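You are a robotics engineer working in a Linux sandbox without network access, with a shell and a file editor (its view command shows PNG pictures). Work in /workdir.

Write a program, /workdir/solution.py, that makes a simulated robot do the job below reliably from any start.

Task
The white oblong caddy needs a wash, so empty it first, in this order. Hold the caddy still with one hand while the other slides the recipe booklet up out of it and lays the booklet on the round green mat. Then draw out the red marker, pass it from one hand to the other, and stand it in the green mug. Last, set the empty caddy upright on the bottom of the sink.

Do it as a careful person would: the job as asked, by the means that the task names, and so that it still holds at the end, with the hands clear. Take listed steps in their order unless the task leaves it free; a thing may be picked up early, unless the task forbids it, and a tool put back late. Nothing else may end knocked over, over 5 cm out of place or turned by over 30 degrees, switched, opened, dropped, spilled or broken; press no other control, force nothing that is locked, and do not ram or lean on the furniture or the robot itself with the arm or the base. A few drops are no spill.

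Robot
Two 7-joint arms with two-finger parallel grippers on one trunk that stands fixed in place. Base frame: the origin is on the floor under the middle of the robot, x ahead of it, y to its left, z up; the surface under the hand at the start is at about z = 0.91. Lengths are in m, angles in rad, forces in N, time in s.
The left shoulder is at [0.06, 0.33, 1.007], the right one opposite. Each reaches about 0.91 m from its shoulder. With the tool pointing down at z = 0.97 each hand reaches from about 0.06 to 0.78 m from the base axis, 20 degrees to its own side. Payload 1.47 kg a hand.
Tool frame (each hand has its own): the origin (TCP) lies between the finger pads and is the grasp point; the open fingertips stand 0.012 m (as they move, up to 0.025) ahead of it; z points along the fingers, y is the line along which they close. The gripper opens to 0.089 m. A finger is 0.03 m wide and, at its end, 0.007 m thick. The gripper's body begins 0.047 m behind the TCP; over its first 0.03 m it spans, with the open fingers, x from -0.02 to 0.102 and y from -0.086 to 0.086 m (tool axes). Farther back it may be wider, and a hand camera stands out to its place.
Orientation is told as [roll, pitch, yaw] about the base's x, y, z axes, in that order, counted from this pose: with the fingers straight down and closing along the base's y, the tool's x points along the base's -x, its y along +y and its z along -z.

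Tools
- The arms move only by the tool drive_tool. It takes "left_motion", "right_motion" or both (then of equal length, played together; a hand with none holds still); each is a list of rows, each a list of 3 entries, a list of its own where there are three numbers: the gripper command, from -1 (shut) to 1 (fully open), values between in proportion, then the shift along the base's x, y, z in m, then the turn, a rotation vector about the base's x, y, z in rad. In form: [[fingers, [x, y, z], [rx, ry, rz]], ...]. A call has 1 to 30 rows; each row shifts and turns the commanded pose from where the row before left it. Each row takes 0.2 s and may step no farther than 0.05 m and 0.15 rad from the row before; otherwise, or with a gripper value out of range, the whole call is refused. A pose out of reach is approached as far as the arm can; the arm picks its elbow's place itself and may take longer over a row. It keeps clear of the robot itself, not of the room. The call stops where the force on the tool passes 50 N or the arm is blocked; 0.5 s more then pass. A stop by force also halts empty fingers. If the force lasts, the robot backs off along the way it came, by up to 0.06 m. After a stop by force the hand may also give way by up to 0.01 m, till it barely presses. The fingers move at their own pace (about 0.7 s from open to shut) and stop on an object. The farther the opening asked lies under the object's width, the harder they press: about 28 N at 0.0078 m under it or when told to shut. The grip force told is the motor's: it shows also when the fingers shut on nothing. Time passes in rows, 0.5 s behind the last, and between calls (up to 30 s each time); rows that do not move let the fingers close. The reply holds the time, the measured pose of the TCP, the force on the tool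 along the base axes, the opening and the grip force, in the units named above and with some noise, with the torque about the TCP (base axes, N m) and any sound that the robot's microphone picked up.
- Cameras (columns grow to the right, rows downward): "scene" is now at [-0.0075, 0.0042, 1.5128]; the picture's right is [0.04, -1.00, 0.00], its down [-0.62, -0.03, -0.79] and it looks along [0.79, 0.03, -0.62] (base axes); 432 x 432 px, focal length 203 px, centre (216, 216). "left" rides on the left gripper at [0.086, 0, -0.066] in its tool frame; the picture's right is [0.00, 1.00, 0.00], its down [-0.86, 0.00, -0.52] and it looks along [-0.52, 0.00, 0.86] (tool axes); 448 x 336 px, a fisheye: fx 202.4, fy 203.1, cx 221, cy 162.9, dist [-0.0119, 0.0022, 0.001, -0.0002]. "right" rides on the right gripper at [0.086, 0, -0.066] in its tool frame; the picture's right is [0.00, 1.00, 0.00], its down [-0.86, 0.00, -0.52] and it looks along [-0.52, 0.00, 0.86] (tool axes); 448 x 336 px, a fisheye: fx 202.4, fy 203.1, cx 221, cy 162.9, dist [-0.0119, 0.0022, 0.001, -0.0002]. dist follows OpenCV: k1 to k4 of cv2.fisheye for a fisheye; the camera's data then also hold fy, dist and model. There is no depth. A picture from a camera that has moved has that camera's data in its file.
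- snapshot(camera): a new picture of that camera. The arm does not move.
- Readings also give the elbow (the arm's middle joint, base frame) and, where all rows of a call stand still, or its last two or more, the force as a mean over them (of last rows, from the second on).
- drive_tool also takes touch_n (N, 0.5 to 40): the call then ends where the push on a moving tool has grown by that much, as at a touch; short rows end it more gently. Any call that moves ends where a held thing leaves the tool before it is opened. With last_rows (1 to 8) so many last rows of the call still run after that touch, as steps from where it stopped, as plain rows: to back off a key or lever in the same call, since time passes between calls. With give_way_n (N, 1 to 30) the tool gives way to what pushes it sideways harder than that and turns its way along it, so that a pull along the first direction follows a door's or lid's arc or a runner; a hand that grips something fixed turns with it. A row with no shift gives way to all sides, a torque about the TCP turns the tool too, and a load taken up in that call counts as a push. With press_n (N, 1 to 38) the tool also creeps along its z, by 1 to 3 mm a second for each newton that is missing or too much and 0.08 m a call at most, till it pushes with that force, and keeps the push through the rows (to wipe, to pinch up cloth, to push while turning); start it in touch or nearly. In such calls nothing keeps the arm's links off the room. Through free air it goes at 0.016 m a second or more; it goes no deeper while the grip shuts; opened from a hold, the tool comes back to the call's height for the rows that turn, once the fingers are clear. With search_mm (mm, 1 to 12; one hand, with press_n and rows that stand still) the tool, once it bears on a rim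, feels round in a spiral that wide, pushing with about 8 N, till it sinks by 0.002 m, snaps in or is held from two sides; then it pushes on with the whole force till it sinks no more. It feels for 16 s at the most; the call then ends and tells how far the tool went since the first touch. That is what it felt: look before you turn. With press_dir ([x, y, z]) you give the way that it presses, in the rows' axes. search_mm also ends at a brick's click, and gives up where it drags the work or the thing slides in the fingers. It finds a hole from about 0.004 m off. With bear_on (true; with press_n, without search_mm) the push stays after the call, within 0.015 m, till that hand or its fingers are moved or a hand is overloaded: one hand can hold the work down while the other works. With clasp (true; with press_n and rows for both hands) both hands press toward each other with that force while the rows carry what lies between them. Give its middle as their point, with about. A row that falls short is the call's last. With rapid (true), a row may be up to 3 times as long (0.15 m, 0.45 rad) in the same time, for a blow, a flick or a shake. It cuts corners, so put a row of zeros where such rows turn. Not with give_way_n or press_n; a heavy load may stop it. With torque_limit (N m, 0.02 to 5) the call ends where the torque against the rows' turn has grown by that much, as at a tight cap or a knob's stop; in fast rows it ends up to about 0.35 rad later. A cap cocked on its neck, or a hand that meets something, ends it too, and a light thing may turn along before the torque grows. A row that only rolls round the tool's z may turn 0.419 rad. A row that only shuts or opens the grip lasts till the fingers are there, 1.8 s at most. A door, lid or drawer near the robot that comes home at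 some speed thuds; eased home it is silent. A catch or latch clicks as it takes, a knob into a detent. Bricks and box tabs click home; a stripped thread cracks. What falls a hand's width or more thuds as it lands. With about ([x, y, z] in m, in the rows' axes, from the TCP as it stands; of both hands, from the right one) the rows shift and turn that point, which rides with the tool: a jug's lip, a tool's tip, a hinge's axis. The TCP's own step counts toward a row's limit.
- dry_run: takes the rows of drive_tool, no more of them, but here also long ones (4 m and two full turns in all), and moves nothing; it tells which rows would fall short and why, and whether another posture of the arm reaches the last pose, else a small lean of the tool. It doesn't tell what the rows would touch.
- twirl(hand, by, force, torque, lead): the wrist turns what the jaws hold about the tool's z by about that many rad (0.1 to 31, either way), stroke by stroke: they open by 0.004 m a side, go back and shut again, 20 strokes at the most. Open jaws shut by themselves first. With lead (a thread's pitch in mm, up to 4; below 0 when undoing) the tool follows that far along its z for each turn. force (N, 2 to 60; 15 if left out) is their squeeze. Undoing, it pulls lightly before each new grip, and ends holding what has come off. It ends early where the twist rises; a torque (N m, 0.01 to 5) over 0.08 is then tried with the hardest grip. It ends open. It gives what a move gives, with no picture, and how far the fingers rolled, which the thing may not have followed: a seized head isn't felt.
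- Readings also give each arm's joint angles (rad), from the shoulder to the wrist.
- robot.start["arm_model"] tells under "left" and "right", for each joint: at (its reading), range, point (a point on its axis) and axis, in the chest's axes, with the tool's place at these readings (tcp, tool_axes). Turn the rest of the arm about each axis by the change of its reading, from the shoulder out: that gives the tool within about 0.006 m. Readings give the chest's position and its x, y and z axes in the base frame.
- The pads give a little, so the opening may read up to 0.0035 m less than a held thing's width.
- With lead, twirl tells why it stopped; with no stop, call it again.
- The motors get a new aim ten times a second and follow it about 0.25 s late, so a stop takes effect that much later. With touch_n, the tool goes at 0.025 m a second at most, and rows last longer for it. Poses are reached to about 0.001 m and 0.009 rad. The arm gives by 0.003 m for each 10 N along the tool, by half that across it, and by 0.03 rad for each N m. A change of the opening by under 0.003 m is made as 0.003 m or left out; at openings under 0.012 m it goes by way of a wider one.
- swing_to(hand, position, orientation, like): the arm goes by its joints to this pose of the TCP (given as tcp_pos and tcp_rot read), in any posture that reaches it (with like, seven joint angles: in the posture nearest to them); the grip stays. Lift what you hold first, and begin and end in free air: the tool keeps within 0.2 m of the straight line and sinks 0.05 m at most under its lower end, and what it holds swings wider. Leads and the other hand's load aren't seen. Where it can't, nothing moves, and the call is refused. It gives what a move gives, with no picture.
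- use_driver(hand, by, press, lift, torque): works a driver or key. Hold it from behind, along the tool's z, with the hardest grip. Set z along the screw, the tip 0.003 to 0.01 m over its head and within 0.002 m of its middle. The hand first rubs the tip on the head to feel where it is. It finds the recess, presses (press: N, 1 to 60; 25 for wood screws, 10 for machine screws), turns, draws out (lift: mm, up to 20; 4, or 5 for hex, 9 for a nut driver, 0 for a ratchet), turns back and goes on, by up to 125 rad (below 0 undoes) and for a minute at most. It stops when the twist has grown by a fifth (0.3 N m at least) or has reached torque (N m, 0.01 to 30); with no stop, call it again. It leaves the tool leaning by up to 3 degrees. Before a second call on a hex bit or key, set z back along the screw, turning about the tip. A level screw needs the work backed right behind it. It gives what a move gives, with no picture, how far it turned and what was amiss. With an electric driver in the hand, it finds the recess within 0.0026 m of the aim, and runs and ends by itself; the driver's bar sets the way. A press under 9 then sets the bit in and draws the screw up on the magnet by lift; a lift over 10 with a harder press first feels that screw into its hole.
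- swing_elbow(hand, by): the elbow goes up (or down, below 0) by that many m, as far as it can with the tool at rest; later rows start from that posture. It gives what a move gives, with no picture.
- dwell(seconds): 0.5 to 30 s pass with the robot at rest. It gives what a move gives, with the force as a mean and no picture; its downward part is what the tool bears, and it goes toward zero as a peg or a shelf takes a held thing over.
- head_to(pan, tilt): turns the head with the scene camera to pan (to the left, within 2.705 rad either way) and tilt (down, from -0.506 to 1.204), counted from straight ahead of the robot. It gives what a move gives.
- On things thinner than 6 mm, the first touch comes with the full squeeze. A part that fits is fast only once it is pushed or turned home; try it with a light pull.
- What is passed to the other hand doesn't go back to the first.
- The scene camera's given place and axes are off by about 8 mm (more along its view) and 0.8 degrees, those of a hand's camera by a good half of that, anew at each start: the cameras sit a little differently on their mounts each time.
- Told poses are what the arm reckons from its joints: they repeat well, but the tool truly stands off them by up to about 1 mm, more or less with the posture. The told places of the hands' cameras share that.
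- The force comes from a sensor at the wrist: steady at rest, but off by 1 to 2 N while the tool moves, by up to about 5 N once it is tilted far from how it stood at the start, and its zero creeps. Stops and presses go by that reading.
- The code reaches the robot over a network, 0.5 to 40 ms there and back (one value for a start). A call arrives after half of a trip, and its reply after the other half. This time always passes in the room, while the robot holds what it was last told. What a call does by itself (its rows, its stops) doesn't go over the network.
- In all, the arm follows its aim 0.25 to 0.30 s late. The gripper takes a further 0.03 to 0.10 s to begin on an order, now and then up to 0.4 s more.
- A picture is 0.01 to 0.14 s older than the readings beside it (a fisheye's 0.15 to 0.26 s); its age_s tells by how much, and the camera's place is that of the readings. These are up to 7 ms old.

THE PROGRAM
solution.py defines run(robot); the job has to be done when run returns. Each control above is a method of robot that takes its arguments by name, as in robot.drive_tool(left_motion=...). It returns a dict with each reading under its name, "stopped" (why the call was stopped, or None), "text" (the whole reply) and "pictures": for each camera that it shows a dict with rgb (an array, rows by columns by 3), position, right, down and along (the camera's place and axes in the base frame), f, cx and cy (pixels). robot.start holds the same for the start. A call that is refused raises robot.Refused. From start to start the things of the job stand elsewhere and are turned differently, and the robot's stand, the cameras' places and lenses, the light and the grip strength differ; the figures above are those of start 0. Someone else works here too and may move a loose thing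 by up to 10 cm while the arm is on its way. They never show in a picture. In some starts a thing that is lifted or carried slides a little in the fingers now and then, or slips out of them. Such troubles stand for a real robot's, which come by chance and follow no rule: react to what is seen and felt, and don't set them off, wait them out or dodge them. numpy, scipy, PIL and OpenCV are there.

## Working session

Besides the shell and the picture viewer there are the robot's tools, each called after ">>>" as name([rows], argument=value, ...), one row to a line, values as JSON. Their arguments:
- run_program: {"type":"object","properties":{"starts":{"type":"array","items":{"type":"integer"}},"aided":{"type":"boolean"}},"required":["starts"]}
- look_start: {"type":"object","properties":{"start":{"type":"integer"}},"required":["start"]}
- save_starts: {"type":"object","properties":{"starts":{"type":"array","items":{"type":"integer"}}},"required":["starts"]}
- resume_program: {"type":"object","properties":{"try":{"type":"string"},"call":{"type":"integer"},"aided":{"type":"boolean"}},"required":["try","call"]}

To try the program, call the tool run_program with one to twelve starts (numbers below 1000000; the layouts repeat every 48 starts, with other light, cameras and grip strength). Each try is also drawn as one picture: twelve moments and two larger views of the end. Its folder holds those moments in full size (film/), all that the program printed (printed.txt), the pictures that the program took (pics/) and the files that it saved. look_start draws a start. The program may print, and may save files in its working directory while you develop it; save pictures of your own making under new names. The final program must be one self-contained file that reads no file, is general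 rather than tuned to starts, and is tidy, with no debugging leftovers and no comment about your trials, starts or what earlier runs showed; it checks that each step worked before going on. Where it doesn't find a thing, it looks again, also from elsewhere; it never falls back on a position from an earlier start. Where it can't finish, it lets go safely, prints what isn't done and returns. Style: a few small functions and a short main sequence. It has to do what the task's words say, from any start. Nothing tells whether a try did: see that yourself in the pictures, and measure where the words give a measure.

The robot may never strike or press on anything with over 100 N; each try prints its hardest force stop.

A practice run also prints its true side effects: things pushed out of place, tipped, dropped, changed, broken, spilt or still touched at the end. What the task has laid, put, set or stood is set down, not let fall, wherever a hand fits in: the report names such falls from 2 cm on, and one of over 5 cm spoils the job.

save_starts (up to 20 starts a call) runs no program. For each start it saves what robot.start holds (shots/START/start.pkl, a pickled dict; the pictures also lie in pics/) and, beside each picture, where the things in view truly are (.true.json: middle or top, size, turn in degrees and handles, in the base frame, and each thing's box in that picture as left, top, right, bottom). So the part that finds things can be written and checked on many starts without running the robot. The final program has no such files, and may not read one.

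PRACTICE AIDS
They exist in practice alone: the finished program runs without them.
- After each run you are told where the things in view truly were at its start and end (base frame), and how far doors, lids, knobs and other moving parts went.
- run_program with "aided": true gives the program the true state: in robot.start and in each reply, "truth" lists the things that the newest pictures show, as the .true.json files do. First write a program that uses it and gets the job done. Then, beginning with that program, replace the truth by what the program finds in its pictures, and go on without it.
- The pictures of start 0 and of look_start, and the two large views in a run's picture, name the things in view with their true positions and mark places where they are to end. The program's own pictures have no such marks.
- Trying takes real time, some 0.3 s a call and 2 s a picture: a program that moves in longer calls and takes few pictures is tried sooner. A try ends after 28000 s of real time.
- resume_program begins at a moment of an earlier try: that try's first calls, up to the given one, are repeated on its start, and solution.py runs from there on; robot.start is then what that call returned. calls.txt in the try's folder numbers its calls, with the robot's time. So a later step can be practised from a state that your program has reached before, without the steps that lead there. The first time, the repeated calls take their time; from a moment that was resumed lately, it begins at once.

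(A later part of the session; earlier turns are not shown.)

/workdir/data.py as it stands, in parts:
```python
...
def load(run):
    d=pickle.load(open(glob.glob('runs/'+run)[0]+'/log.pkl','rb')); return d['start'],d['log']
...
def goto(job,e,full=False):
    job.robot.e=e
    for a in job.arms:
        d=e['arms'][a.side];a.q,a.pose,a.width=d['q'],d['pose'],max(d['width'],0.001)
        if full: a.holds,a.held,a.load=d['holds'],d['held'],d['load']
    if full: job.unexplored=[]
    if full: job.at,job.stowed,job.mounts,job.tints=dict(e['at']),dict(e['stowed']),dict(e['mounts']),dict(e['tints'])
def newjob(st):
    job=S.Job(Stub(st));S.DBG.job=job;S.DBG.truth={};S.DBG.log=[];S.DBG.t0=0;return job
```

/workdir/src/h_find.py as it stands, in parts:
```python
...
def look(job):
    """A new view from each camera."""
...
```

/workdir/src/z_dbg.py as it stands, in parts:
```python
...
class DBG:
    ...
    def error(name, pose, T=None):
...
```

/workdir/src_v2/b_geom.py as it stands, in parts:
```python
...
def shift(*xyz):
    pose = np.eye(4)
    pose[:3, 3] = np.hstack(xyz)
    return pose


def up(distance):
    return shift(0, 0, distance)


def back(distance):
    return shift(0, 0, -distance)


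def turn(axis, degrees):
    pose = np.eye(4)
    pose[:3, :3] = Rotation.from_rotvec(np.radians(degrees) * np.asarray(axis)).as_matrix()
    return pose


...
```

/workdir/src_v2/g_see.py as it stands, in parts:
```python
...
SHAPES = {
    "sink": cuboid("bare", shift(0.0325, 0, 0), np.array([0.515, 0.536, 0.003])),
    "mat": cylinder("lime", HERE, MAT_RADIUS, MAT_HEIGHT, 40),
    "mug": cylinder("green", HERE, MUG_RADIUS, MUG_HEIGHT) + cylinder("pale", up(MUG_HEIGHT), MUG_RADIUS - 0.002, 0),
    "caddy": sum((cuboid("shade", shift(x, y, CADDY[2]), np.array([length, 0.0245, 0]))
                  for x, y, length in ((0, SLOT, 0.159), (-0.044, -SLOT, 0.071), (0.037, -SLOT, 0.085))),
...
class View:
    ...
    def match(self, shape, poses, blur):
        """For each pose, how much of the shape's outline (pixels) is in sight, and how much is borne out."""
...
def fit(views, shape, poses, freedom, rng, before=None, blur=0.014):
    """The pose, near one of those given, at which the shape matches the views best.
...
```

```bash
cd /workdir && cl(){ sed 's/q=\[[^]]*\]//' | grep -v "# check" | cut -c1-150; }; grep -A22 "did not come to stand" runs/018_start208/dbg.txt | cl | grep -E "found marker|short|touch"; grep -B16 -A1 "slide left inf" runs/018_start208/dbg.txt | cl; python3 - <<'E'
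from data import *
st,L=load('018_start208');job=newjob(st)
for i,e in enumerate(L[:14]): print(i,e['tag'],e['at'].get('caddy',S.HERE)[:2,3].round(3),e['at'].get('sink',S.HERE)[:2,3].round(3))
for i in (23,24):
    e=L[i];a=e['arms']['right'];print(S.DBG.error('marker',a['pose']@a['held'],e['fresh']),a['pose'][:3].round(2))
E
grep -B3 -A3 "short of floor" runs/018_start176/dbg.txt | cl | head -9
```

```text
   found marker 0 989:1.76 [ 0.286 -0.285  1.277] err [-11.  -8.  14.  16.]
   found mat 0.14 363:1.02 363:1.02 363:1.02 [ 0.513 -0.351  0.91 ] err [-5. -1.]
   found mug 0.14 138:0.43 138:0.43 138:0.43 [ 0.727 -0.244  0.91 ] err [-7. -3.]
   found booklet 0.14 41:0.35 42:0.35 40:0.34 [ 0.707 -0.137  1.017] err [-9. -2. -0. -2.]
   found marker 0.14 57:0.48 25:0.66 57:0.48 57:0.48 [ 0.714 -0.046  1.033] err None
   # ways 42 42 10.0
   # plan left 34 10.6
 175.7 l n=19  p=[0.6797, 0.0028, 1.0198] w=0.0888 F=[3.1, -0.8, -0.9]   
   look 11 bring_closer/grip_caddy_end
   found mug 0.14 61:0.21 61:0.21 61:0.21 [ 0.727 -0.244  0.91 ] err [-7. -3.]
   found caddy 0.14 420:0.32 422:0.32 190:0.21 [ 0.732 -0.114  0.91 ] err [-2.  1.  0. -1.]
   # reach caddy 0.0096 [2.31719308]
 182.1 l n=2  p=[0.6892, 0.0064, 1.0187] w=0.0888 F=[3.2, -0.8, -1.2]   
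 185.2 l n=4 {'touch_n': 6} p=[0.7081, -0.0454, 0.9852] w=0.0888 F=[3.2, -0.8, -1.2]   
 186.9 l n=1  p=[0.7083, -0.0445, 0.9852] w=0.0581 F=[4.6, -0.1, -0.9]   
   # slide left inf
 188.0 l n=1  p=[0.7077, -0.0457, 0.9857] w=0.0828 F=[3.2, -0.8, -1.3]   
0 survey [0. 0.] [0. 0.]
1 survey [0. 0.] [0. 0.]
2 survey/locate [0. 0.] [0.501 0.322]
3 regroup [ 0.756 -0.048] [0.501 0.322]
4 bring_closer/push_caddy [ 0.753 -0.049] [0.501 0.322]
5 bring_closer/push_caddy/regroup [ 0.756 -0.047] [0.501 0.322]
6 regroup [ 0.734 -0.083] [0.501 0.322]
7 bring_closer/grip_caddy_end [ 0.734 -0.083] [0.501 0.322]
8 bring_closer/push_caddy [ 0.738 -0.082] [0.501 0.322]
9 bring_closer/push_caddy/regroup [ 0.74  -0.082] [0.501 0.322]
10 regroup [ 0.725 -0.117] [0.501 0.322]
11 bring_closer/grip_caddy_end [ 0.725 -0.117] [0.501 0.322]
12 bring_closer/regroup [ 0.733 -0.114] [0.501 0.322]
13 regroup [ 0.727 -0.116] [0.501 0.322]
[-2. -0. 20. 17.] [[-0.52 -0.51  0.69  0.67]
 [-0.3   0.86  0.4  -0.28]
 [-0.8  -0.   -0.6   1.16]]
[  1. -20.  -1.  17.] [[-0.42  0.78  0.47  0.29]
 [ 0.74 -0.    0.67 -0.26]
 [ 0.52  0.63 -0.58  1.28]]
  83.1 r n=2  p=[0.5038, -0.2366, 1.1174] w=0.006 F=[-0.1, -0.1, -0.7]   
  85.3 r n=4 {'touch_n': 5} p=[0.5043, -0.2359, 1.0774] w=0.006 F=[0.2, 0.1, -0.7]   
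  87.1 r n=16 {'touch_n': 3} p=[0.5047, -0.2356, 1.0709] w=0.006 F=[0.5, -0.2, -0.2]  STOP stopped in row 6 (right hand): the force on the tool change
   # short of floor 0.0133
   look 5 booklet_to_mat/lay_booklet/set_down
--
 186.4 r n=4  p=[0.8101, -0.0016, 1.1361] w=0.0145 F=[0.3, -0.3, 0.4]   
 191.5 r n=9 {'touch_n': 5} p=[0.8278, 0.0146, 1.0291] w=0.0145 F=[0.1, -0.1, 0.5]   
 194.1 r n=16 {'touch_n': 3} p=[0.8276, 0.015, 1.0081] w=0.0145 F=[0.3, 0.1, 1.0]  STOP stopped in row 10 (right hand): the force on the tool changed 
```

```bash
cd /workdir && cat > r18.py <<'E'
from data import *
S.DBG.console=False
S.DBG.found=lambda *a:None
S.DBG.pic=lambda j,c,r:r
name=sys.argv[1]
def truth(name,T,pose):
    if name=='marker':
        if 'marker cap' not in T or 'red marker' not in T: return None
        cap,body=np.array(T['marker cap']['centre']),np.array(T['red marker']['centre']);a=(body-cap)/np.linalg.norm(body-cap)
        return cap+(0.134-0.0245)*a
    return np.array(T['recipe booklet']['centre']) if 'recipe booklet' in T else None
def key(name,pose): return (pose@S.up(0.134))[:3,3] if name=='marker' else pose[:3,3]
rows=[];rng=np.random.default_rng(0)
SL=np.array([S.shift(x,0,z+0.012)@S.turn(S.Y,a)@S.back(0.012) for x,z,a in S.product((-0.03,-0.015,0,0.015,0.03),(-0.01,0.005,0.02,0.035),(-24,-12,0,12,24))])
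for d in sorted(glob.glob('runs/01[2468]*')+glob.glob('runs/015_start53')):
    run=d[5:];st,L=load(run);job=newjob(st)
    for i,e in enumerate(L):
        if e['arms']['right']['holds']==name and e['tag'].split('/')[-1] in('stand_marker','lay_booklet','regroup'):
            t=truth(name,e['fresh'],None)
            if t is None: continue
            goto(job,e,True);v=S.look(job);arm=job.right;true_held=arm.held
            row=[]
            for pert in (S.HERE,S.shift(rng.normal(0,.012),0,-abs(rng.normal(0,.012)))@S.turn(S.Y,rng.choice([-15,15]) if name=='marker' else rng.normal(0,4))):
                held=pert@true_held;before=arm.pose@held
                row.append(np.linalg.norm(key(name,before)-t)*1000)
                for vs in (v,v[:2]):
                    f=S.fit(vs,S.SHAPES[name],arm.pose@SL@held,S.PIVOTS,rng,before,0.01)
                    s,b=np.sum([w.match(S.SHAPES[name],before[None],0.004) for w in vs],0)
                    row+=[np.linalg.norm(key(name,f.pose)-t)*1000,f.support*100,100*b[0]/(s[0]+20)]
            rows.append(row)
            if row[0]>12 or row[1]>20 or row[4]>20: print(run,i,np.round(row[:7]).astype(int))
rows=np.array(rows);print(len(rows));print(np.percentile(rows,[0,10,50,90,100],axis=0).round().astype(int))
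E
(OMP_NUM_THREADS=1 python3 r18.py marker > o1.txt &  OMP_NUM_THREADS=1 python3 r18.py booklet > o2.txt; wait); cat o1.txt o2.txt
```

```text
012_start55 12 [  2  25 159 154   2  11  11]
012_start70 9 [  4  23 135 178   4 130 122]
014_start131 9 [  3  21 138 149   4  56  47]
014_start134 9 [  2  21 116 137   1  83  72]
016_start163 9 [  2  24 157 147   8  40  -8]
018_start169 9 [  3  23 156 155   2   0   0]
018_start171 9 [  2  23 137 145   4  54  39]
018_start172 9 [  7  24 146 142   2  41  17]
018_start173 9 [  8  21 140 158   5  53  42]
018_start174 9 [  1  20 145 159   3  51  41]
018_start176 9 [  1  25 149 159   2  42  39]
018_start208 23 [ 39  23 179 126  26  18  -2]
018_start208 24 [ 39  24 189 151  20 186 109]
018_start208 25 [ 17  10 167 172  17  13  12]
48
[[  1   1 116 126   1   0  -8   7   3 113  81   1  -4 -20]
 [  2   6 137 143   2  11   7  13   8 135 102   2   1  -5]
 [  3  18 151 158   4  60  43  26  19 147 122   6  60   8]
 [  8  23 174 177   8 139 118  38  24 171 152  30 139  36]
 [ 39  25 189 185  26 186 151  49  25 190 169  49 186  73]]
012_start58 4 [ 2  2 51 48 38 47 38]
012_start61 4 [23  5 60 32  5 80 39]
012_start67 4 [ 2 22 53 62  2 31 31]
012_start73 4 [29 54 39 28 30 21 21]
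012_start73 5 [30 31 45 31 35 27 20]
014_start139 4 [39  2 94 23  2 86  9]
015_start53 4 [30  1 59 18  3 82  7]
018_start169 4 [12  3 67 43  6 76 24]
018_start170 4 [ 1 31 50 66  1 45 45]
018_start176 4 [36  5 53 15  8 70  5]
48
[[ 1  1 27 15  1 16  5  5  1 28 13  2 16  5]
 [ 1  1 39 28  1 28 21  7  2 37 20  3 28  8]
 [ 2  3 50 42  3 62 45 18  4 49 34  5 62 29]
 [25 17 62 59 12 81 65 33 20 61 47 27 82 56]
 [39 54 94 66 38 92 84 48 52 94 61 43 91 77]]
```

```bash
cd /workdir; ls; wc -l src/*.py; cat src/a_head.py src/b_geom.py src/c_things.py
```

```text
__pycache__
all.pkl
build.sh
cases.pkl
col0.py
col1.py
crop.py
data.py
dbg.txt
dev.py
drops.sh
e1.py
ed.py
f0.txt
f1.txt
fake.py
fakeall.sh
kin0.py
kin1.py
lay.py
mk.py
mont.py
mshow.py
o1.txt
o2.txt
off1.py
pics
r1.py
r10.py
r11.py
r12.py
r13.py
r14.py
r15.py
r16.py
r17.py
r18.py
r2.py
r3.py
r4.py
r5.py
r6.py
r7.py
r8.py
r9.py
runs
shots
show.py
slides.py
sol_v1.py
solution.py
src
src_v1
src_v2
start0
sum.sh
summ.py
t0.py
t1.py
t2.py
t3.py
t4.py
t5.py
v
   24 src/a_head.py
   61 src/b_geom.py
   79 src/c_things.py
  124 src/d_arm.py
  111 src/e_plan.py
   80 src/f_ways.py
  190 src/g_see.py
  165 src/h_find.py
  109 src/h_job.py
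  389 src/i_steps.py
   99 src/z_dbg.py
 1431 total
"""Empty the caddy (booklet onto the mat, marker into the mug) and set it in the sink.

Things are found by fitting their known shapes to the pictures. Each move is picked from many
ways of doing it by rehearsing them on a model of the arms and of what has been seen.
Poses are 4 x 4 matrices in the base frame; most helpers also take stacks of them.
"""
from collections import namedtuple
from contextlib import suppress
from itertools import product

import cv2
import numpy as np
from scipy.spatial.distance import cdist
from scipy.spatial.transform import Rotation


class Trouble(Exception):
    """A step could not be done."""


class OutOfReach(Trouble):
    """No free way leads to any of the poses that would do."""


# ---------------------------------------------------------------- poses

X, Y, Z = np.eye(3)
HERE = np.eye(4)
inv = np.linalg.inv


def shift(*xyz):
    pose = np.eye(4)
    pose[:3, 3] = np.hstack(xyz)
    return pose


def up(distance):
    return shift(0, 0, distance)


def back(distance):
    return shift(0, 0, -distance)


def turn(axis, degrees):
    pose = np.eye(4)
    pose[:3, :3] = Rotation.from_rotvec(np.radians(degrees) * np.asarray(axis)).as_matrix()
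    return pose


def aimed(z, y, at):
    """The frame at a point whose z axis is z and whose y axis is nearest to y."""
    x = np.cross(y, z)
    axes = np.column_stack([x, np.cross(z, x), z])
    pose = shift(at)
    pose[:3, :3] = axes / np.linalg.norm(axes, axis=0)
    return pose


def placed(pose, points):
    return np.asarray(points) @ pose[..., :3, :3].swapaxes(-1, -2) + pose[..., None, :3, 3]


def step_between(a, b):
    """The shift and the rotation vector, in base axes, that lead from pose a to pose b."""
    spin = Rotation.from_matrix(b[..., :3, :3] @ a[..., :3, :3].swapaxes(-1, -2)).as_rotvec()
    return np.concatenate([b[..., :3, 3] - a[..., :3, 3], spin], -1)


def stepped(pose, step):
    out = np.broadcast_to(pose, step.shape[:-1] + (4, 4)).copy()
    out[..., :3, :3] = Rotation.from_rotvec(step[..., 3:]).as_matrix() @ pose[..., :3, :3]
    out[..., :3, 3] += step[..., :3]
    return out


def grid(*axes):
    return np.array(list(product(*axes)), float)


def with_radius(points, radius):
    return np.column_stack([points, np.broadcast_to(radius, len(points))])


# ---------------------------------------------------------------- the things' shapes

TOP, SINK_FLOOR = 0.91, 0.74
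CADDY = np.array([0.165, 0.058, 0.094])       # frame: under its middle, y toward the booklet
BOOKLET = np.array([0.105, 0.006, 0.205])     # frame: at its middle
MARKER_LENGTH = 0.134                         # frame: on the cap's end, z toward the tail
CAP_RADIUS, CAP_LENGTH = 0.0075, 0.049
MUG_RADIUS, MUG_HEIGHT, MUG_FLOOR = 0.039, 0.095, 0.007
MAT_RADIUS, MAT_HEIGHT = 0.0895, 0.006
BOWL = np.array([0.346, 0.436])               # the sink's frame lies over its middle
SLOT = 0.0138                                 # from the caddy's middle to that of its compartments
WIDTHS = {"caddy": CADDY[1], "booklet": BOOKLET[1], "marker": 0.014}
MARKER_IN_CADDY = shift(0.0708, -0.0147, 0.1228) @ turn(Y, 212)
OTHER_END = up(MARKER_LENGTH) @ turn(Y, 180)
TOPPLED = shift(0, CADDY[2] / 2, CADDY[1] / 2) @ turn(X, 90)

BALLS = {
    "caddy": with_radius(grid(np.linspace(-0.075, 0.075, 5), (-0.021, 0.021), (0.008, 0.086)), 0.009),
    "booklet": with_radius(grid(np.linspace(-0.05, 0.05, 4), [0], np.linspace(-0.1, 0.1, 7)), 0.004),
    "marker": with_radius(grid([0], [0], np.linspace(0.007, 0.127, 9)), CAP_RADIUS),
}


def booklet_in_slot(x, lean, z=0.006):
    """The booklet in the caddy's frame; inside the slot its foot lies at the side that it leans from."""
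    return shift(x, SLOT - 0.009 * np.sign(lean) * (z < CADDY[2]), z) @ turn(X, -lean) @ up(BOOKLET[2] / 2)


def counter_margin(sink, points):
    """How far inside the edges of the wood beside the sink the points lie."""
    place = points[..., :2] - sink[:2, 3]
    return np.minimum(place - [-0.32, -0.83], [0.305, -0.268] - place).min(-1)


# An obstacle is a function that gives the distance of points from it.

def block(pose, size):
    into, half = inv(pose), np.asarray(size) / 2
    return lambda p: np.linalg.norm(np.maximum(abs(placed(into, p)) - half, 0), axis=-1)


def tube(pose, inner, outer, height):
    def distance(p):
        x, y, z = (p - pose[:3, 3]).T
        across = abs(np.hypot(x, y) - (inner + outer) / 2) - (outer - inner) / 2
        return np.hypot(np.maximum(across, 0), np.maximum(z - height, 0))
    return distance


def balls(spheres):
    return lambda p: (cdist(p, spheres[:, :3]) - spheres[:, 3]).min(1)


def room(sink):
    """The counter with the sink's bowl, the wall, the tap and the robot's own trunk."""
    def counter(p):
        inside = (BOWL / 2 - 0.01 - abs(p[:, :2] - sink[:2, 3])).min(1)
        beside = np.hypot(np.maximum(inside, 0), np.maximum(p[:, 2] - TOP, 0))
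        return np.minimum(beside, p[:, 2] - SINK_FLOOR)
    return [counter, lambda p: sink[0, 3] + 0.29 - p[:, 0],
            block(sink @ shift(0.15, 0, 0.295), (0.27, 0.05, 0.17)),
            block(sink @ shift(0.24, -0.025, 0.1), (0.09, 0.16, 0.22)),
            block(shift(-0.04, 0, 1.2), (0.12, 0.12, 1.0))]


def obstacle(name, pose):
    if name == "mug":
        body = tube(pose, MUG_RADIUS - 0.005, MUG_RADIUS + 0.001, MUG_HEIGHT)
        handle = tube(pose, MUG_RADIUS, 2 * MUG_RADIUS, MUG_HEIGHT - 0.008)
        return lambda p: np.minimum(body(p), handle(p))
    if name == "mat":
        return tube(pose, -MAT_RADIUS, MAT_RADIUS, MAT_HEIGHT)
    if name == "caddy":
        return block(pose @ shift(0, 0, CADDY[2] / 2), CADDY)
    if name == "booklet":
        return block(pose, BOOKLET)
    return balls(with_radius(placed(pose, BALLS[name][:, :3]), CAP_RADIUS))
```

```bash
cd /workdir; cat src/d_arm.py src/e_plan.py
```

```text
# ---------------------------------------------------------------- the arms' model

OPEN = 0.089
SLIDE = 0.03                                  # room left for a thing to slide in the fingers
CAMERA_IN_HAND = aimed((-0.518, 0, 0.855), (-0.855, 0, -0.518), (0.0865, 0, -0.0665))
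NO_LOAD = np.zeros((0, 4))
HAND_BODY = np.vstack([
    with_radius(grid((-0.006, 0.016), np.linspace(-0.04, 0.04, 5), [-0.061]), 0.016),
    with_radius(grid([0.003], (-0.022, 0.022), [-0.09]), 0.037),
    with_radius(grid([0], (-0.012, 0.012), (-0.125, -0.16)), 0.041),
    with_radius(grid([0], [0], (-0.21, -0.255)), 0.045),
    [[0.093, 0, -0.078, 0.024], [0.06, 0, -0.1, 0.013]]])


def tip_ahead(width):
    """How far the fingertips stand ahead of the TCP; they swing on links."""
    return np.sqrt(0.055 ** 2 - (width / 2 - 0.009) ** 2) - 0.030


def hand_balls(width):
    """Balls (x, y, z, radius) that fill the hand, in the tool frame."""
    half, tip = width / 2, tip_ahead(width)
    pad = grid((-0.011, 0, 0.011), [half + 0.0045], tip - np.array([0.004, 0.017, 0.031]))
    link = np.linspace([0, half + 0.013, tip - 0.045], [0, 0.053 + 0.56 * half, -0.04 - half / 2], 3)
    finger = np.vstack([with_radius(pad, 0.005), with_radius(link, 0.012)])
    return np.vstack([finger, finger * [1, -1, 1, 1], HAND_BODY])


def load_of(name, held):
    return with_radius(placed(held, BALLS[name][:, :3]), BALLS[name][:, 3])


def dread(gap, scale):
    """A cost that grows as a gap closes, and is infinite once it has."""
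    return np.where(gap > 0, (scale / (np.maximum(gap, 0) + scale / 3)) ** 2, np.inf)


class Arm:
    """Kinematics and outline of one arm; q is a stack of joint angles."""
    RADII = np.array([0.07, 0.07, 0.085, 0.065, 0.06, 0.06, 0.06, 0.06, 0.048, 0.048, 0.05])

    def __init__(self, side, start):
        model, chest = start["arm_model"][side], shift(start["chest position"])
        chest[:3, :3] = np.transpose(start["chest axes"])
        self.side, self.zero, self.limits = side, np.array(model["at"]), np.array(model["range"])
        self.points = placed(chest, model["point"])
        axes = np.array(model["axis"]) @ chest[:3, :3].T
        self.axes = axes / np.linalg.norm(axes, axis=1, keepdims=True)
        self.tool = chest @ aimed(model["tool_axes"][2], model["tool_axes"][1], model["tcp"])
        self.twists = np.zeros((7, 4, 4))
        self.twists[:, :3, :3] = np.cross(np.eye(3), self.axes[:, None])
        self.twists[:, :3, 3] = np.cross(self.points, self.axes)
        self.sign, self.opening = 1 if side == "left" else -1, OPEN
        self.engaged = False                  # whether the hand is in among things
        self.holds, self.held, self.load = None, None, NO_LOAD
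        self.read(start)

    def read(self, reply):
        self.q = np.array(reply[self.side + "_joint angles"])
        self.width = reply[self.side + "_width"]
        self.pose = shift(reply[self.side + "_tcp_pos"])
        self.pose[:3, :3] = Rotation.from_euler("xyz", reply[self.side + "_tcp_rot"]).as_matrix() * [-1, 1, -1]

    def clamped(self, name, pose):
        """A thing's pose in the tool frame, once the fingers have squared and centred it."""
        if name == "marker":
            pose = min(pose, pose @ OTHER_END, key=lambda end: np.linalg.norm(end[:3, 3] - self.pose[:3, 3]))
            pose = aimed(pose[:3, 2], self.pose[:3, 1], pose[:3, 3])
        grip = inv(pose) @ self.pose
        return inv(aimed(grip[:3, 2] * [1, 0, 1], Y * np.sign(grip[1, 1]), grip[:3, 3] * [1, 0, 1]))

    def hold(self, name, pose):
        self.holds, self.held = name, self.clamped(name, pose)
        slid = shift(-SLIDE * self.pose[2, :3] * [1, 0, 1]) @ self.held
        self.load = np.vstack([load_of(name, self.held), load_of(name, slid)])

    def chain(self, q):
        """Points on the joints' axes, the axes, and the tool's pose."""
        angle = (q - self.zero)[..., None, None]
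        links = np.eye(4) + np.sin(angle) * self.twists + (1 - np.cos(angle)) * (self.twists @ self.twists)
        for j in range(1, 7):
            links[:, j] = links[:, j - 1] @ links[:, j]
        points = (links[..., :3, :3] @ self.points[..., None])[..., 0] + links[..., :3, 3]
        return points, (links[..., :3, :3] @ self.axes[..., None])[..., 0], links[:, 6] @ self.tool

    def toward(self, q, goal, rounds=2, damping=1e-5):
        """Least joint motion toward the goal poses, as the robot makes it, and what is left to go."""
        for _ in range(rounds):
            points, axes, tool = self.chain(q)
            jacobian = np.concatenate([np.cross(axes, tool[:, None, :3, 3] - points), axes], 2)
            error = step_between(tool, goal)
            normal = jacobian.swapaxes(1, 2) @ jacobian + damping * np.eye(6)
            change = (jacobian @ np.linalg.solve(normal, error[..., None]))[..., 0]
            q = q + change / np.maximum(1, abs(change).max(1, keepdims=True) / 0.5)
        return q, np.linalg.norm(error, axis=1)

    def outline(self, q, width, load=NO_LOAD):
        """Centres and radii of the balls that fill the arm, the hand and what it holds."""
        points, axes, tool = self.chain(q)
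        shoulder, elbow, wrist = points[:, 1], points[:, 3], points[:, 4]
        forearm = axes[:, 4] * np.sum((elbow - wrist) * axes[:, 4], 1, keepdims=True)
        links = [shoulder + t * (elbow - shoulder) for t in (0.4, 0.7, 1)]
        links += [wrist + t * forearm for t in (0.9, 0.72, 0.54, 0.36, 0.2)]
        links += [wrist + t * axes[:, 5] for t in (-0.04, 0.04, 0)]
        hand = np.vstack([hand_balls(width), load])
        return (np.concatenate([np.stack(links, 1), placed(tool, hand[:, :3])], 1),
                np.concatenate([self.RADII, hand[:, 3]]))

    def spheres(self, q=None, width=None, load=NO_LOAD):
        centres, radii = self.outline((self.q if q is None else q)[None], width or self.width, load)
        return with_radius(centres[0], radii)

    def strain(self, q, width, load, obstacles, margin):
        """Cost of postures: nearness to obstacles, to itself, to joint ends and to full stretch."""
        centres, radii = self.outline(q, width, load)
        flat, links = centres.reshape(-1, 3), len(self.RADII)
        padded = radii + 0.008 * (np.arange(len(radii)) < links)
        cost = sum(dread((o(flat).reshape(len(q), -1) - padded).min(1) - margin, 0.012) for o in obstacles)
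        own = np.linalg.norm(centres[:, links:, None] - centres[:, None, :6], axis=-1)
        cost += dread((own - radii[links:, None] - radii[:6]).min((1, 2)), 0.012)
        cost += dread(np.minimum(q - self.limits[:, 0], self.limits[:, 1] - q) - 0.1, 0.15).sum(1)
        return cost + dread(q[:, 3] - 0.6, 0.15) + 60 * np.maximum(1.22 - centres[:, 2, 2], 0) ** 2


# ---------------------------------------------------------------- planning

# One straight piece of a move, for each way of doing it: end poses, opening, load and obstacles.
Leg = namedtuple("Leg", "poses width load obstacles")
SEEDS = grid([0], [0], [0], [1.6], (-1.3, 0, 1.3), [1.3], (-2, 0, 2))


def follow(arm, q, poses, leg, margin, grace=0):
    """Rehearse paths (steps x ways of poses) from postures q; give their costs and end postures.

    The first steps of grace may be spent on getting out of a tight spot.
    """
    q, cost = q.copy(), np.zeros(len(q))
    for k, goal in enumerate(poses):
        live = np.flatnonzero(np.isfinite(cost))
        if not len(live):
            break
        moved, miss = arm.toward(q[live], goal[live], 3)
        strain = arm.strain(moved, leg.width, leg.load, leg.obstacles, margin)
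        strain = np.minimum(strain, 10 + 5 * k) if k < grace else strain
        strain[(miss > 0.004) | (abs(moved - q[live]).max(1) > 0.6)] = np.inf
        q[live], cost[live] = moved, np.maximum(cost[live], strain)
    return cost, q


def rehearse(arm, q, legs, ways):
    """Cost of running through the legs from postures q, and the postures after each leg."""
    total, postures, here = np.zeros(len(q)), [], legs[0].poses[ways]
    for leg in legs:
        live = np.flatnonzero(np.isfinite(total))
        q = q.copy()
        if len(live):
            step = step_between(here[live], leg.poses[ways[live]])
            count = int(np.linalg.norm(step[:, :3], axis=1).max() / 0.02) + 1
            poses = [stepped(here[live], step * (k + 1) / count) for k in range(count)]
            cost, q[live] = follow(arm, q[live], poses, leg, 0.001)
            total[live] += cost
        here = leg.poses[ways]
        postures.append(q)
    return total, np.stack(postures, 1)


def rank(arm, legs, bias=0):
    """The ways that can be done, best first: their indices, costs and postures."""
    goals = legs[0].poses
    near = np.linalg.norm(placed(goals, [[0, 0, -0.247]])[:, 0] - arm.points[1], axis=1) < 0.72
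    ways = np.repeat(np.flatnonzero(near), len(SEEDS) + 1)
    if not len(ways):
        return ways, np.zeros(0), np.zeros((0, len(legs), 7))
    q = np.tile(np.vstack([arm.q, SEEDS]), (near.sum(), 1))
    heading = goals[ways, :3, 3] - 0.2 * goals[ways, :3, 2] - arm.points[1]
    q[:, 0] = np.arctan2(heading[:, 1], heading[:, 0]) * arm.axes[0, 2]
    q[::len(SEEDS) + 1] = arm.q
    q, miss = arm.toward(q, goals[ways], 16, 1e-3)
    q = (q + np.pi) % (2 * np.pi) - np.pi
    keep = np.flatnonzero(miss < 0.01)
    keep = keep[np.unique(np.column_stack([ways, np.round(q[:, 4:] / 1.2)])[keep], axis=0, return_index=True)[1]]
    cost, postures = rehearse(arm, q[keep], legs, ways[keep])
    cost += np.broadcast_to(bias, len(goals))[ways[keep]]
    order = np.argsort(cost)[:np.isfinite(cost).sum()]
    return ways[keep][order], cost[order], postures[order]


def routes(arm, goals, rng):
    """Joint paths (steps x routes) from the present posture to the goals, arching up at random."""
    ends = [np.broadcast_to(arm.q, goals.shape), goals]
    wild = rng.uniform(0, 1, (len(goals), 1)) ** 2
    bends = []
    for q in ends:
        rise = np.zeros((len(q), 6))
        rise[:, :3] = wild * rng.normal([-0.1, 0, 0.2], 0.12, (len(q), 3))
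        lifted = arm.toward(q, stepped(arm.chain(q)[2], rise), 2, 1e-2)[0]
        bends.append(lifted + wild * rng.normal(0, 0.25, q.shape))
    t = np.linspace(0, 1, 37)[1:, None, None]
    return (1 - t) ** 3 * ends[0] + 3 * t * (1 - t) * ((1 - t) * bends[0] + t * bends[1]) + t ** 3 * ends[1]


def plan(arm, legs, rng, bias, outlook, risk):
    """Choose a way and a free path to its first pose.

    outlook(way, postures) prices what is to follow a way, and risk(poses) prices paths.
    """
    ways, cost, postures = rank(arm, legs, bias)
    extra = np.broadcast_to(bias, len(legs[0].poses)).astype(float)
    if outlook:
        firsts = np.sort(np.unique(ways, return_index=True)[1])[:30]
        later = np.full(len(extra), np.inf)
        later[ways[firsts]] = [outlook(ways[k], postures[k]) for k in firsts]
        cost, extra = cost + later[ways], extra + later
    cost = cost + 0.3 * np.linalg.norm(postures[:, 0] - arm.q, axis=1)
    order = np.argsort(cost)[:np.isfinite(cost).sum()]
    best, result = np.inf, None
    DBG.note("ways", len(ways), len(order), cost.min(initial=np.inf).round(1))
    tight = np.isinf(arm.strain(arm.q[None], *legs[0][1:], 0.008)[0])
    for attempt in range(4 if len(order) else 0):
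        picks = np.resize(order[:12 * (attempt + 1)], 144)
        joints = routes(arm, postures[picks, 0], rng)
        poses = np.array([arm.chain(q)[2] for q in joints])
        poses[-1] = legs[0].poses[ways[picks]]
        total, q = follow(arm, np.tile(arm.q, (len(picks), 1)), poses, legs[0], 0.006, 6 * tight)
        total += 0.3 * np.linalg.norm(np.diff(joints, axis=0), axis=2).sum(0) + extra[ways[picks]] + risk(poses)
        live = np.flatnonzero(np.isfinite(total))
        total[live] += rehearse(arm, q[live], legs, ways[picks[live]])[0]
        k = np.argmin(total)
        if total[k] < best:
            best, result = total[k], (ways[picks[k]], poses[:, k], total[k])
        if best < cost[order[0]] + 3:
            break
    return result
```

```bash
cd /workdir; cat src/f_ways.py src/g_see.py
```

```text
# ---------------------------------------------------------------- ways to grip and to set down

def both_rolls(grips):
    return np.array([grip @ turn(Z, roll) for grip in grips for roll in (0, 180)])


def slanted(lean, x, z):
    """A grip at (x, 0, z) that closes along y and comes from above, leaning toward +x."""
    return shift(x, 0, z) @ turn(Y, 180 + lean)


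def on_marker(about, depth, lean, tip):
    """A grip whose axis crosses the marker at a depth under the cap's end, this far ahead of the TCP."""
    return turn(Z, about) @ up(depth) @ turn(Y, lean) @ back(tip)


HOLDS = both_rolls(slanted(end * lean, end * 0.062, z)
                   for end, lean, z in product((1, -1), range(10, 75, 8), (0.06, 0.08)))
DRAGS = both_rolls(shift(end * 0.073, 0, 0.075) @ turn(Z, skew) @ turn(Y, 180 + end * lean)
                   for end, lean, skew in product((1, -1), range(10, 75, 16), range(-24, 25, 12)))
NUDGES = both_rolls(shift(end * 0.102, 0, 0.045) @ turn(X, tilt) @ turn(Y, 180 + end * lean) @ turn(Z, roll) @ back(0.025)
                    for end, tilt, lean, roll in product((1, -1), range(-60, 61, 15), (15, 30, 45), (-30, 0, 30)))
HOOKS = both_rolls(shift(x, 0.012, 0.09 - 0.014 / np.tan(np.radians(pitch))) @ turn(X, 180 - pitch) @ turn(Y, lean)
                   @ shift(0, -0.0225, -0.023 - abs(lean) / 5000)
                   for x, pitch, lean in product((-0.04, 0.04), (45, 55, 65), (-25, 0, 25)))
CARRIES = both_rolls(slanted(lean, lean / 2000, 0.064 + abs(lean) / 4000) for lean in range(-45, 46, 15))
BOOKLET_GRIPS = both_rolls(
    [slanted(lean, x, 0.074 + abs(lean) / 3000) for lean, x in product(range(-30, 31, 15), (-0.03, 0, 0.03))]
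    + [slanted(side * lean, side * (0.036 - lean / 9000), 0.072) for side, lean in product((1, -1), range(45, 91, 15))])
CAP_GRIPS = both_rolls(on_marker(about, 0.01 - lean / 15000, lean, 0.014)
                       for about, lean in product(range(0, 360, 30), (15, 35, 55)))
CROSS_GRIPS = both_rolls(end @ on_marker(about, 0.013, 90, tip)
                         for end, about, tip in product((HERE, OTHER_END), (0, 180), (0.014, 0.0195)))


def lay_ways(mat, held, reach):
    """Tool poses that stand the held booklet on its far edge, at reach, so that it will lie centred on the mat."""
    return np.array([mat @ turn(Z, heading) @ shift(reach - held[2, 3], 0, MAT_HEIGHT) @ turn(Y, 90 + pitch)
                     @ turn(Z, roll) @ shift(-held[0, 3], 0, -reach)
                     for heading, pitch, roll in product(range(0, 360, 15), (40, 46), (90, -90))])


def let_down(standing, reach, radius, opening, share=1.0):
    """The tool's pose when the booklet's near edge has ridden the lower finger that share of the way down.

    The far edge stands at reach ahead of the standing tool, which swings round it at the radius.
    """
    along, across = standing[:3, 2], standing[:3, 1] * np.sign(standing[2, 1])
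    foot, level = standing[:3, 3] + reach * along, along * [1, 1, 0] / np.hypot(*along[:2])
    lowest = TOP + MAT_HEIGHT + 0.004 + 0.008 * across[2] - tip_ahead(opening) * along[2]
    first = np.arcsin(-along[2]) - opening / 2 / radius
    angle = first + share * (np.arcsin((lowest - foot[2]) / radius) - first)
    pose = standing.copy()
    pose[:3, 3] = foot + radius * (np.sin(angle) * Z - np.cos(angle) * level) + across * opening / 2
    return pose


def mug_ways(mug, held, tilt=0):
    """Tool poses that stand the held marker on the mug's floor, tilted about its tail toward the hand."""
    toward = -np.sign(held[0, 2])
    return np.array([mug @ turn(Z, heading) @ shift(0.004 * toward, 0, MUG_FLOOR + 0.001)
                     @ turn(Y, 180 + (lean + tilt) * toward) @ back(MARKER_LENGTH) @ inv(held)
                     for heading, lean in product(range(0, 360, 15), (-5, 0, 5))])


def sink_spots(sink):
    """Places for the caddy on the sink's floor that leave the drain free."""
    spots = [shift(x, y, SINK_FLOOR - TOP) @ turn(Z, yaw)
             for x, y, yaw in product((-0.075, -0.045, -0.01), (-0.115, -0.08, 0.08, 0.115), range(0, 360, 15))]
    return np.array([sink @ s for s in spots if block(s, CADDY)(np.array([[0.023, 0, s[2, 3]]]))[0] > 0.05])


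def counter_spots(sink, caddy):
    """Places for the caddy that lie wholly on the wood beside the sink."""
    spots = np.array([shift(x, y, TOP) @ turn(Z, yaw) @ shift(-caddy[:3, 3]) @ caddy
                      for x, y, yaw in product(np.arange(0.4, 0.6, 0.04), np.arange(-0.15, 0.1, 0.05),
                                               range(-60, 61, 30))])
    return spots[counter_margin(sink, placed(spots, BALLS["caddy"][:, :3])).min(1) > 0.035]


# ---------------------------------------------------------------- matching shapes to pictures

WOOD = np.array([172.0, 140.0, 100.0])        # the counter's colour in white light
WEIGHTS = {"red": 2.5, "shade": 0.6}          # how much an edge of that colour tells, if not 1


def ramp(value, zero, one):
    return np.clip((value - zero) / (one - zero), 0, 1)


def colour_maps(rgb):
    """How much each pixel of a white-balanced picture has of each colour."""
    r, g, b = np.log(cv2.GaussianBlur(np.float32(rgb), (0, 0), 0.6) + 8).transpose(2, 0, 1)
    green, bright = ramp(g - r, -0.05, 0.4), ramp(g, 4.3, 4.6) * ramp(g - b, 0.6, 0.9)
    return {"bare": ramp(r - g, 0.2, 0.04), "black": ramp(np.exp(np.maximum(r, g)), 110, 45),
            "pale": ramp(0.5 * (r - b) + 1.3 * np.maximum(r - g, 0), 0.55, 0.1) * ramp(g - r, 0.4, 0.1),
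            "red": ramp(r - g, 0.3, 0.9) * ramp(g - b, 0.55, 0.35), "shade": -(r + g + b) / 3,
            "lime": green * bright, "green": green * (1 - bright * ramp(g - b, 0.9, 1.2))}


def prism(colour, pose, outline, height):
    """A convex part as short pieces of its edges: both ends, and the normals of the two faces there."""
    low = np.column_stack([outline, np.zeros(len(outline))])
    after, top = np.roll(low, -1, 0), height * Z
    sides, pieces = np.cross(after - low, top), []
    for a, b, side, next_side in zip(low, after, sides, np.roll(sides, -1, 0)):
        edges = [(b + top, a + top, Z), (a, b, -Z), (b, b + top, next_side)]
        for start, end, other in edges if height else edges[:1]:
            marks = np.linspace(start, end, int(np.linalg.norm(end - start) / 0.016) + 2)
            pieces += [[*ends, side, other] for ends in zip(marks, marks[1:])]
    return moved(pose, [(colour, np.array(pieces))])


def moved(pose, shape):
    return [(colour, pieces @ pose[:3, :3].T + np.outer([1, 1, 0, 0], pose[:3, 3])) for colour, pieces in shape]


def cuboid(colour, pose, size):
    return prism(colour, pose, np.array([[1, 1], [-1, 1], [-1, -1], [1, -1]]) * size[:2] / 2, size[2])


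def cylinder(colour, pose, radius, height, sides=24):
    angles = np.arange(sides) * 2 * np.pi / sides
    return prism(colour, pose, radius * np.column_stack([np.cos(angles), np.sin(angles)]), height)


SHAPES = {
    "sink": cuboid("bare", shift(0.0325, 0, 0), np.array([0.515, 0.536, 0.003])),
    "mat": cylinder("lime", HERE, MAT_RADIUS, MAT_HEIGHT, 40),
    "mug": cylinder("green", HERE, MUG_RADIUS, MUG_HEIGHT) + cylinder("pale", up(MUG_HEIGHT), MUG_RADIUS - 0.002, 0),
    "caddy": sum((cuboid("shade", shift(x, y, CADDY[2]), np.array([length, 0.0245, 0]))
                  for x, y, length in ((0, SLOT, 0.159), (-0.044, -SLOT, 0.071), (0.037, -SLOT, 0.085))),
                 cuboid("pale", HERE, CADDY)),
    "booklet": cuboid("pale", up(-BOOKLET[2] / 2), BOOKLET),
    "marker": [(colour, np.where(pieces[..., 2:] > CAP_LENGTH, [0.83, 0.83, 1], 1) * pieces)
               for colour, pieces in cylinder("red", HERE, CAP_RADIUS, MARKER_LENGTH, 8)],
}


class View:
    """One picture, ready for shapes to be matched against it."""

    def __init__(self, picture, mount=HERE):
        self.picture, self.slopes = picture, {}
        self.pose = aimed(picture["along"], picture["down"], picture["position"]) @ mount
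        self.size = picture["rgb"].shape[1::-1]

    def pixels(self, local):
        """Where points given in the camera's frame appear."""
        p, across = self.picture, np.hypot(local[..., 0], local[..., 1]) + 1e-9
        angle = np.arctan2(across, local[..., 2])
        if "dist" in p:
            radius = angle * np.polyval([*p["dist"][::-1], 1], angle ** 2)
        else:
            radius = np.tan(np.minimum(angle, 1.5))
        return local[..., :2] * (radius / across)[..., None] * [p["f"], p.get("fy", p["f"])] + [p["cx"], p["cy"]]

    @staticmethod
    def sample(image, pixels):
        """An image's values at the pixels, and zero outside it."""
        spots = np.resize(np.float32(pixels), (len(pixels) // 1000 + 1, 1000, 2))
        return cv2.remap(image, spots, None, cv2.INTER_LINEAR).reshape(len(spots) * 1000, -1)[:len(pixels)]

    def tint(self):
        """The camera's colour cast, told by the wood that fills most of the counter."""
        counter = grid(np.arange(0.4, 0.8, 0.01), np.arange(-0.45, 0.1, 0.01), [TOP])
        seen = self.sample(self.picture["rgb"], self.pixels(placed(inv(self.pose), counter)))
        return np.median(seen[seen[:, 0] > 1.1 * seen[:, 1]], 0) / WOOD

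    def prepare(self, tint, robot):
        """Sort the colours, and note how far one sees before the robot's balls or the lens's rim."""
        p = self.picture
        self.maps = colour_maps(p["rgb"] / tint)
        x, y = np.meshgrid(*[(np.arange(1.5, n, 4) - c) / p["f"] for n, c in zip(self.size, (p["cx"], p["cy"]))])
        radius = np.hypot(x, y) + 1e-9
        angle = radius if "dist" in p else np.arctan(radius)
        rays = np.dstack([np.sin(angle) * x / radius, np.sin(angle) * y / radius, np.cos(angle)])
        centres, radii = placed(inv(self.pose), robot[:, :3]), robot[:, 3]
        far = np.linalg.norm(centres, axis=1)
        hit = (rays @ centres.T > np.sqrt(np.maximum(far ** 2 - (radii + 0.002) ** 2, 0))) & (far > radii + 0.015)
        depth = np.where(hit, far, 9).min(2) * (angle < 1.06)
        self.depth = cv2.resize(np.float32(depth), self.size, interpolation=cv2.INTER_NEAREST)
        return self

    def colour_at(self, colour, points):
        """Which points are in sight, and how much of the colour there is near those."""
        local = placed(inv(self.pose), points)
        pixels = self.pixels(local)
        seen = self.sample(self.depth, pixels)[:, 0] > np.linalg.norm(local, axis=1)
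        near = cv2.blur(cv2.dilate(self.maps[colour], np.ones((5, 5))), (5, 5))
        return seen, seen * self.sample(near, pixels)[:, 0]

    def slope(self, colour, blur):
        """Gradients (down, right) of a colour and of shade, scaled so that a full step peaks at 1."""
        if (colour, blur) not in self.slopes:
            layers = [d * (self.depth > 0) for name in (colour, "shade") for d in np.gradient(self.maps[name])]
            scale = 2.5 * float(np.hypot(blur, 1.2))
            self.slopes[colour, blur] = scale * cv2.GaussianBlur(np.float32(np.dstack(layers)), (0, 0), blur)
        return self.slopes[colour, blur]

    def match(self, shape, poses, blur):
        """For each pose, how much of the shape's outline (pixels) is in sight, and how much is borne out."""
        local, seen, borne = inv(self.pose) @ poses, np.zeros(len(poses)), np.zeros(len(poses))
        eyes = -(local[:, None, :3, 3] @ local[:, :3, :3])[:, 0]
        blur = np.clip(blur * self.picture["f"] / np.median(np.linalg.norm(eyes, axis=1)), 1.2, 14)
        blur = 1.2 ** round(np.log(blur) / np.log(1.2))
        for colour, pieces in shape:
            faces = [eyes @ pieces[:, k].T > np.sum(pieces[:, 0] * pieces[:, k], 1) for k in (2, 3)]
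            pose, piece = np.nonzero(faces[0] != faces[1])
            ends = placed(local[pose], pieces[piece, :2])
            a, b = self.pixels(ends).swapaxes(0, 1)
            free = self.sample(self.depth, (a + b) / 2)[:, 0] > np.linalg.norm(ends[:, 0], axis=1)
            free &= ends[..., 2].min(1) > 0.035
            inward = (b - a) * [-1, 1] * (free * np.where(faces[0][pose, piece], 1, -1))[:, None]
            length = np.linalg.norm(inward, axis=1)
            step, shade = np.einsum("nmk,nk->mn", self.sample(self.slope(colour, blur), (a + b) / 2).reshape(-1, 2, 2), inward)
            if colour == "pale":
                step = np.maximum(step, 0) + np.minimum(0.4 * abs(shade), 0.3 * length)
            seen += np.bincount(pose, length, len(poses))
            borne += np.bincount(pose, WEIGHTS.get(colour, 1) * step, len(poses))
        return seen, borne


Fit = namedtuple("Fit", "pose score support")
PROBES = np.array([[0, 0, 0], [0.05, 0, 0], [0, 0, 0.08]])


def apart(poses, pose):
    return np.linalg.norm(placed(poses, PROBES) - placed(pose, PROBES), axis=-1).mean(-1)


def fit(views, shape, poses, freedom, rng, before=None, blur=0.014):
    """The pose, near one of those given, at which the shape matches the views best.

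    freedom tells how freely it may shift and turn along its own axes. What the views leave open
    stays as it was before, or else as low as it can.
    """
    def rate(poses, blur):
        seen, borne = np.sum([view.match(shape, poses, blur) for view in views], 0)
        change = 0.01 if before is None else np.minimum(apart(poses, before), 0.01)
        return borne - 0.12 * seen - 3000 * change - 150 * (poses[:, 2, 3] - TOP), borne / (seen + 20)
    order = np.argsort(-rate(poses, blur)[0])[:400]
    cells = np.round(placed(poses[order], PROBES[1:]).reshape(-1, 6) / 0.05)
    poses = poses[order[np.sort(np.unique(cells, axis=0, return_index=True)[1])]]
    for count, share in ((12, 1), (6, 0.55), (3, 0.28), (2, 0.14)):
        poses = poses[:count]
        for spread in (0.6, 0.35, 0.2):
            steps = rng.normal(0, spread * share * blur, (len(poses), 40, 6)) * freedom
            steps[:, 0] = 0
            tries = np.repeat(poses, 40, 0) @ stepped(HERE, steps.reshape(-1, 6))
            scores = rate(tries, share * blur)[0].reshape(-1, 40)
            poses = tries[(scores.argmax(1) + 40 * np.arange(len(poses)))[np.argsort(-scores.max(1))]]
    return Fit(poses[0], *np.ravel(rate(poses[:1], 0.004)))


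def mount_error(view, shape, pose, freedom, blur, rng):
    """How a camera sits off its told place, from where it shows a shape whose pose is known."""
    tries = pose @ stepped(HERE, grid(*[np.linspace(-0.012, 0.012, 7)] * 3, [0], [0], [0]))
    seen = fit([view], shape, tries, freedom, rng, blur=blur).pose
    DBG.note("mount", np.round(step_between(pose, seen) * 1000, 1))
    return inv(view.pose) @ pose @ inv(seen) @ view.pose


def finger_shape(width):
    half, tip = width / 2, tip_ahead(width) - 0.003
    side = np.array([[half, tip - 0.034], [half + 0.009, tip - 0.034], [half + 0.006, tip], [half, tip]])
    finger = prism("black", aimed(X, Z, (-0.015, 0, 0)), side, 0.03)
    return moved(shift(0.001, 0, 0), finger + moved(turn(Z, 180), finger))
```

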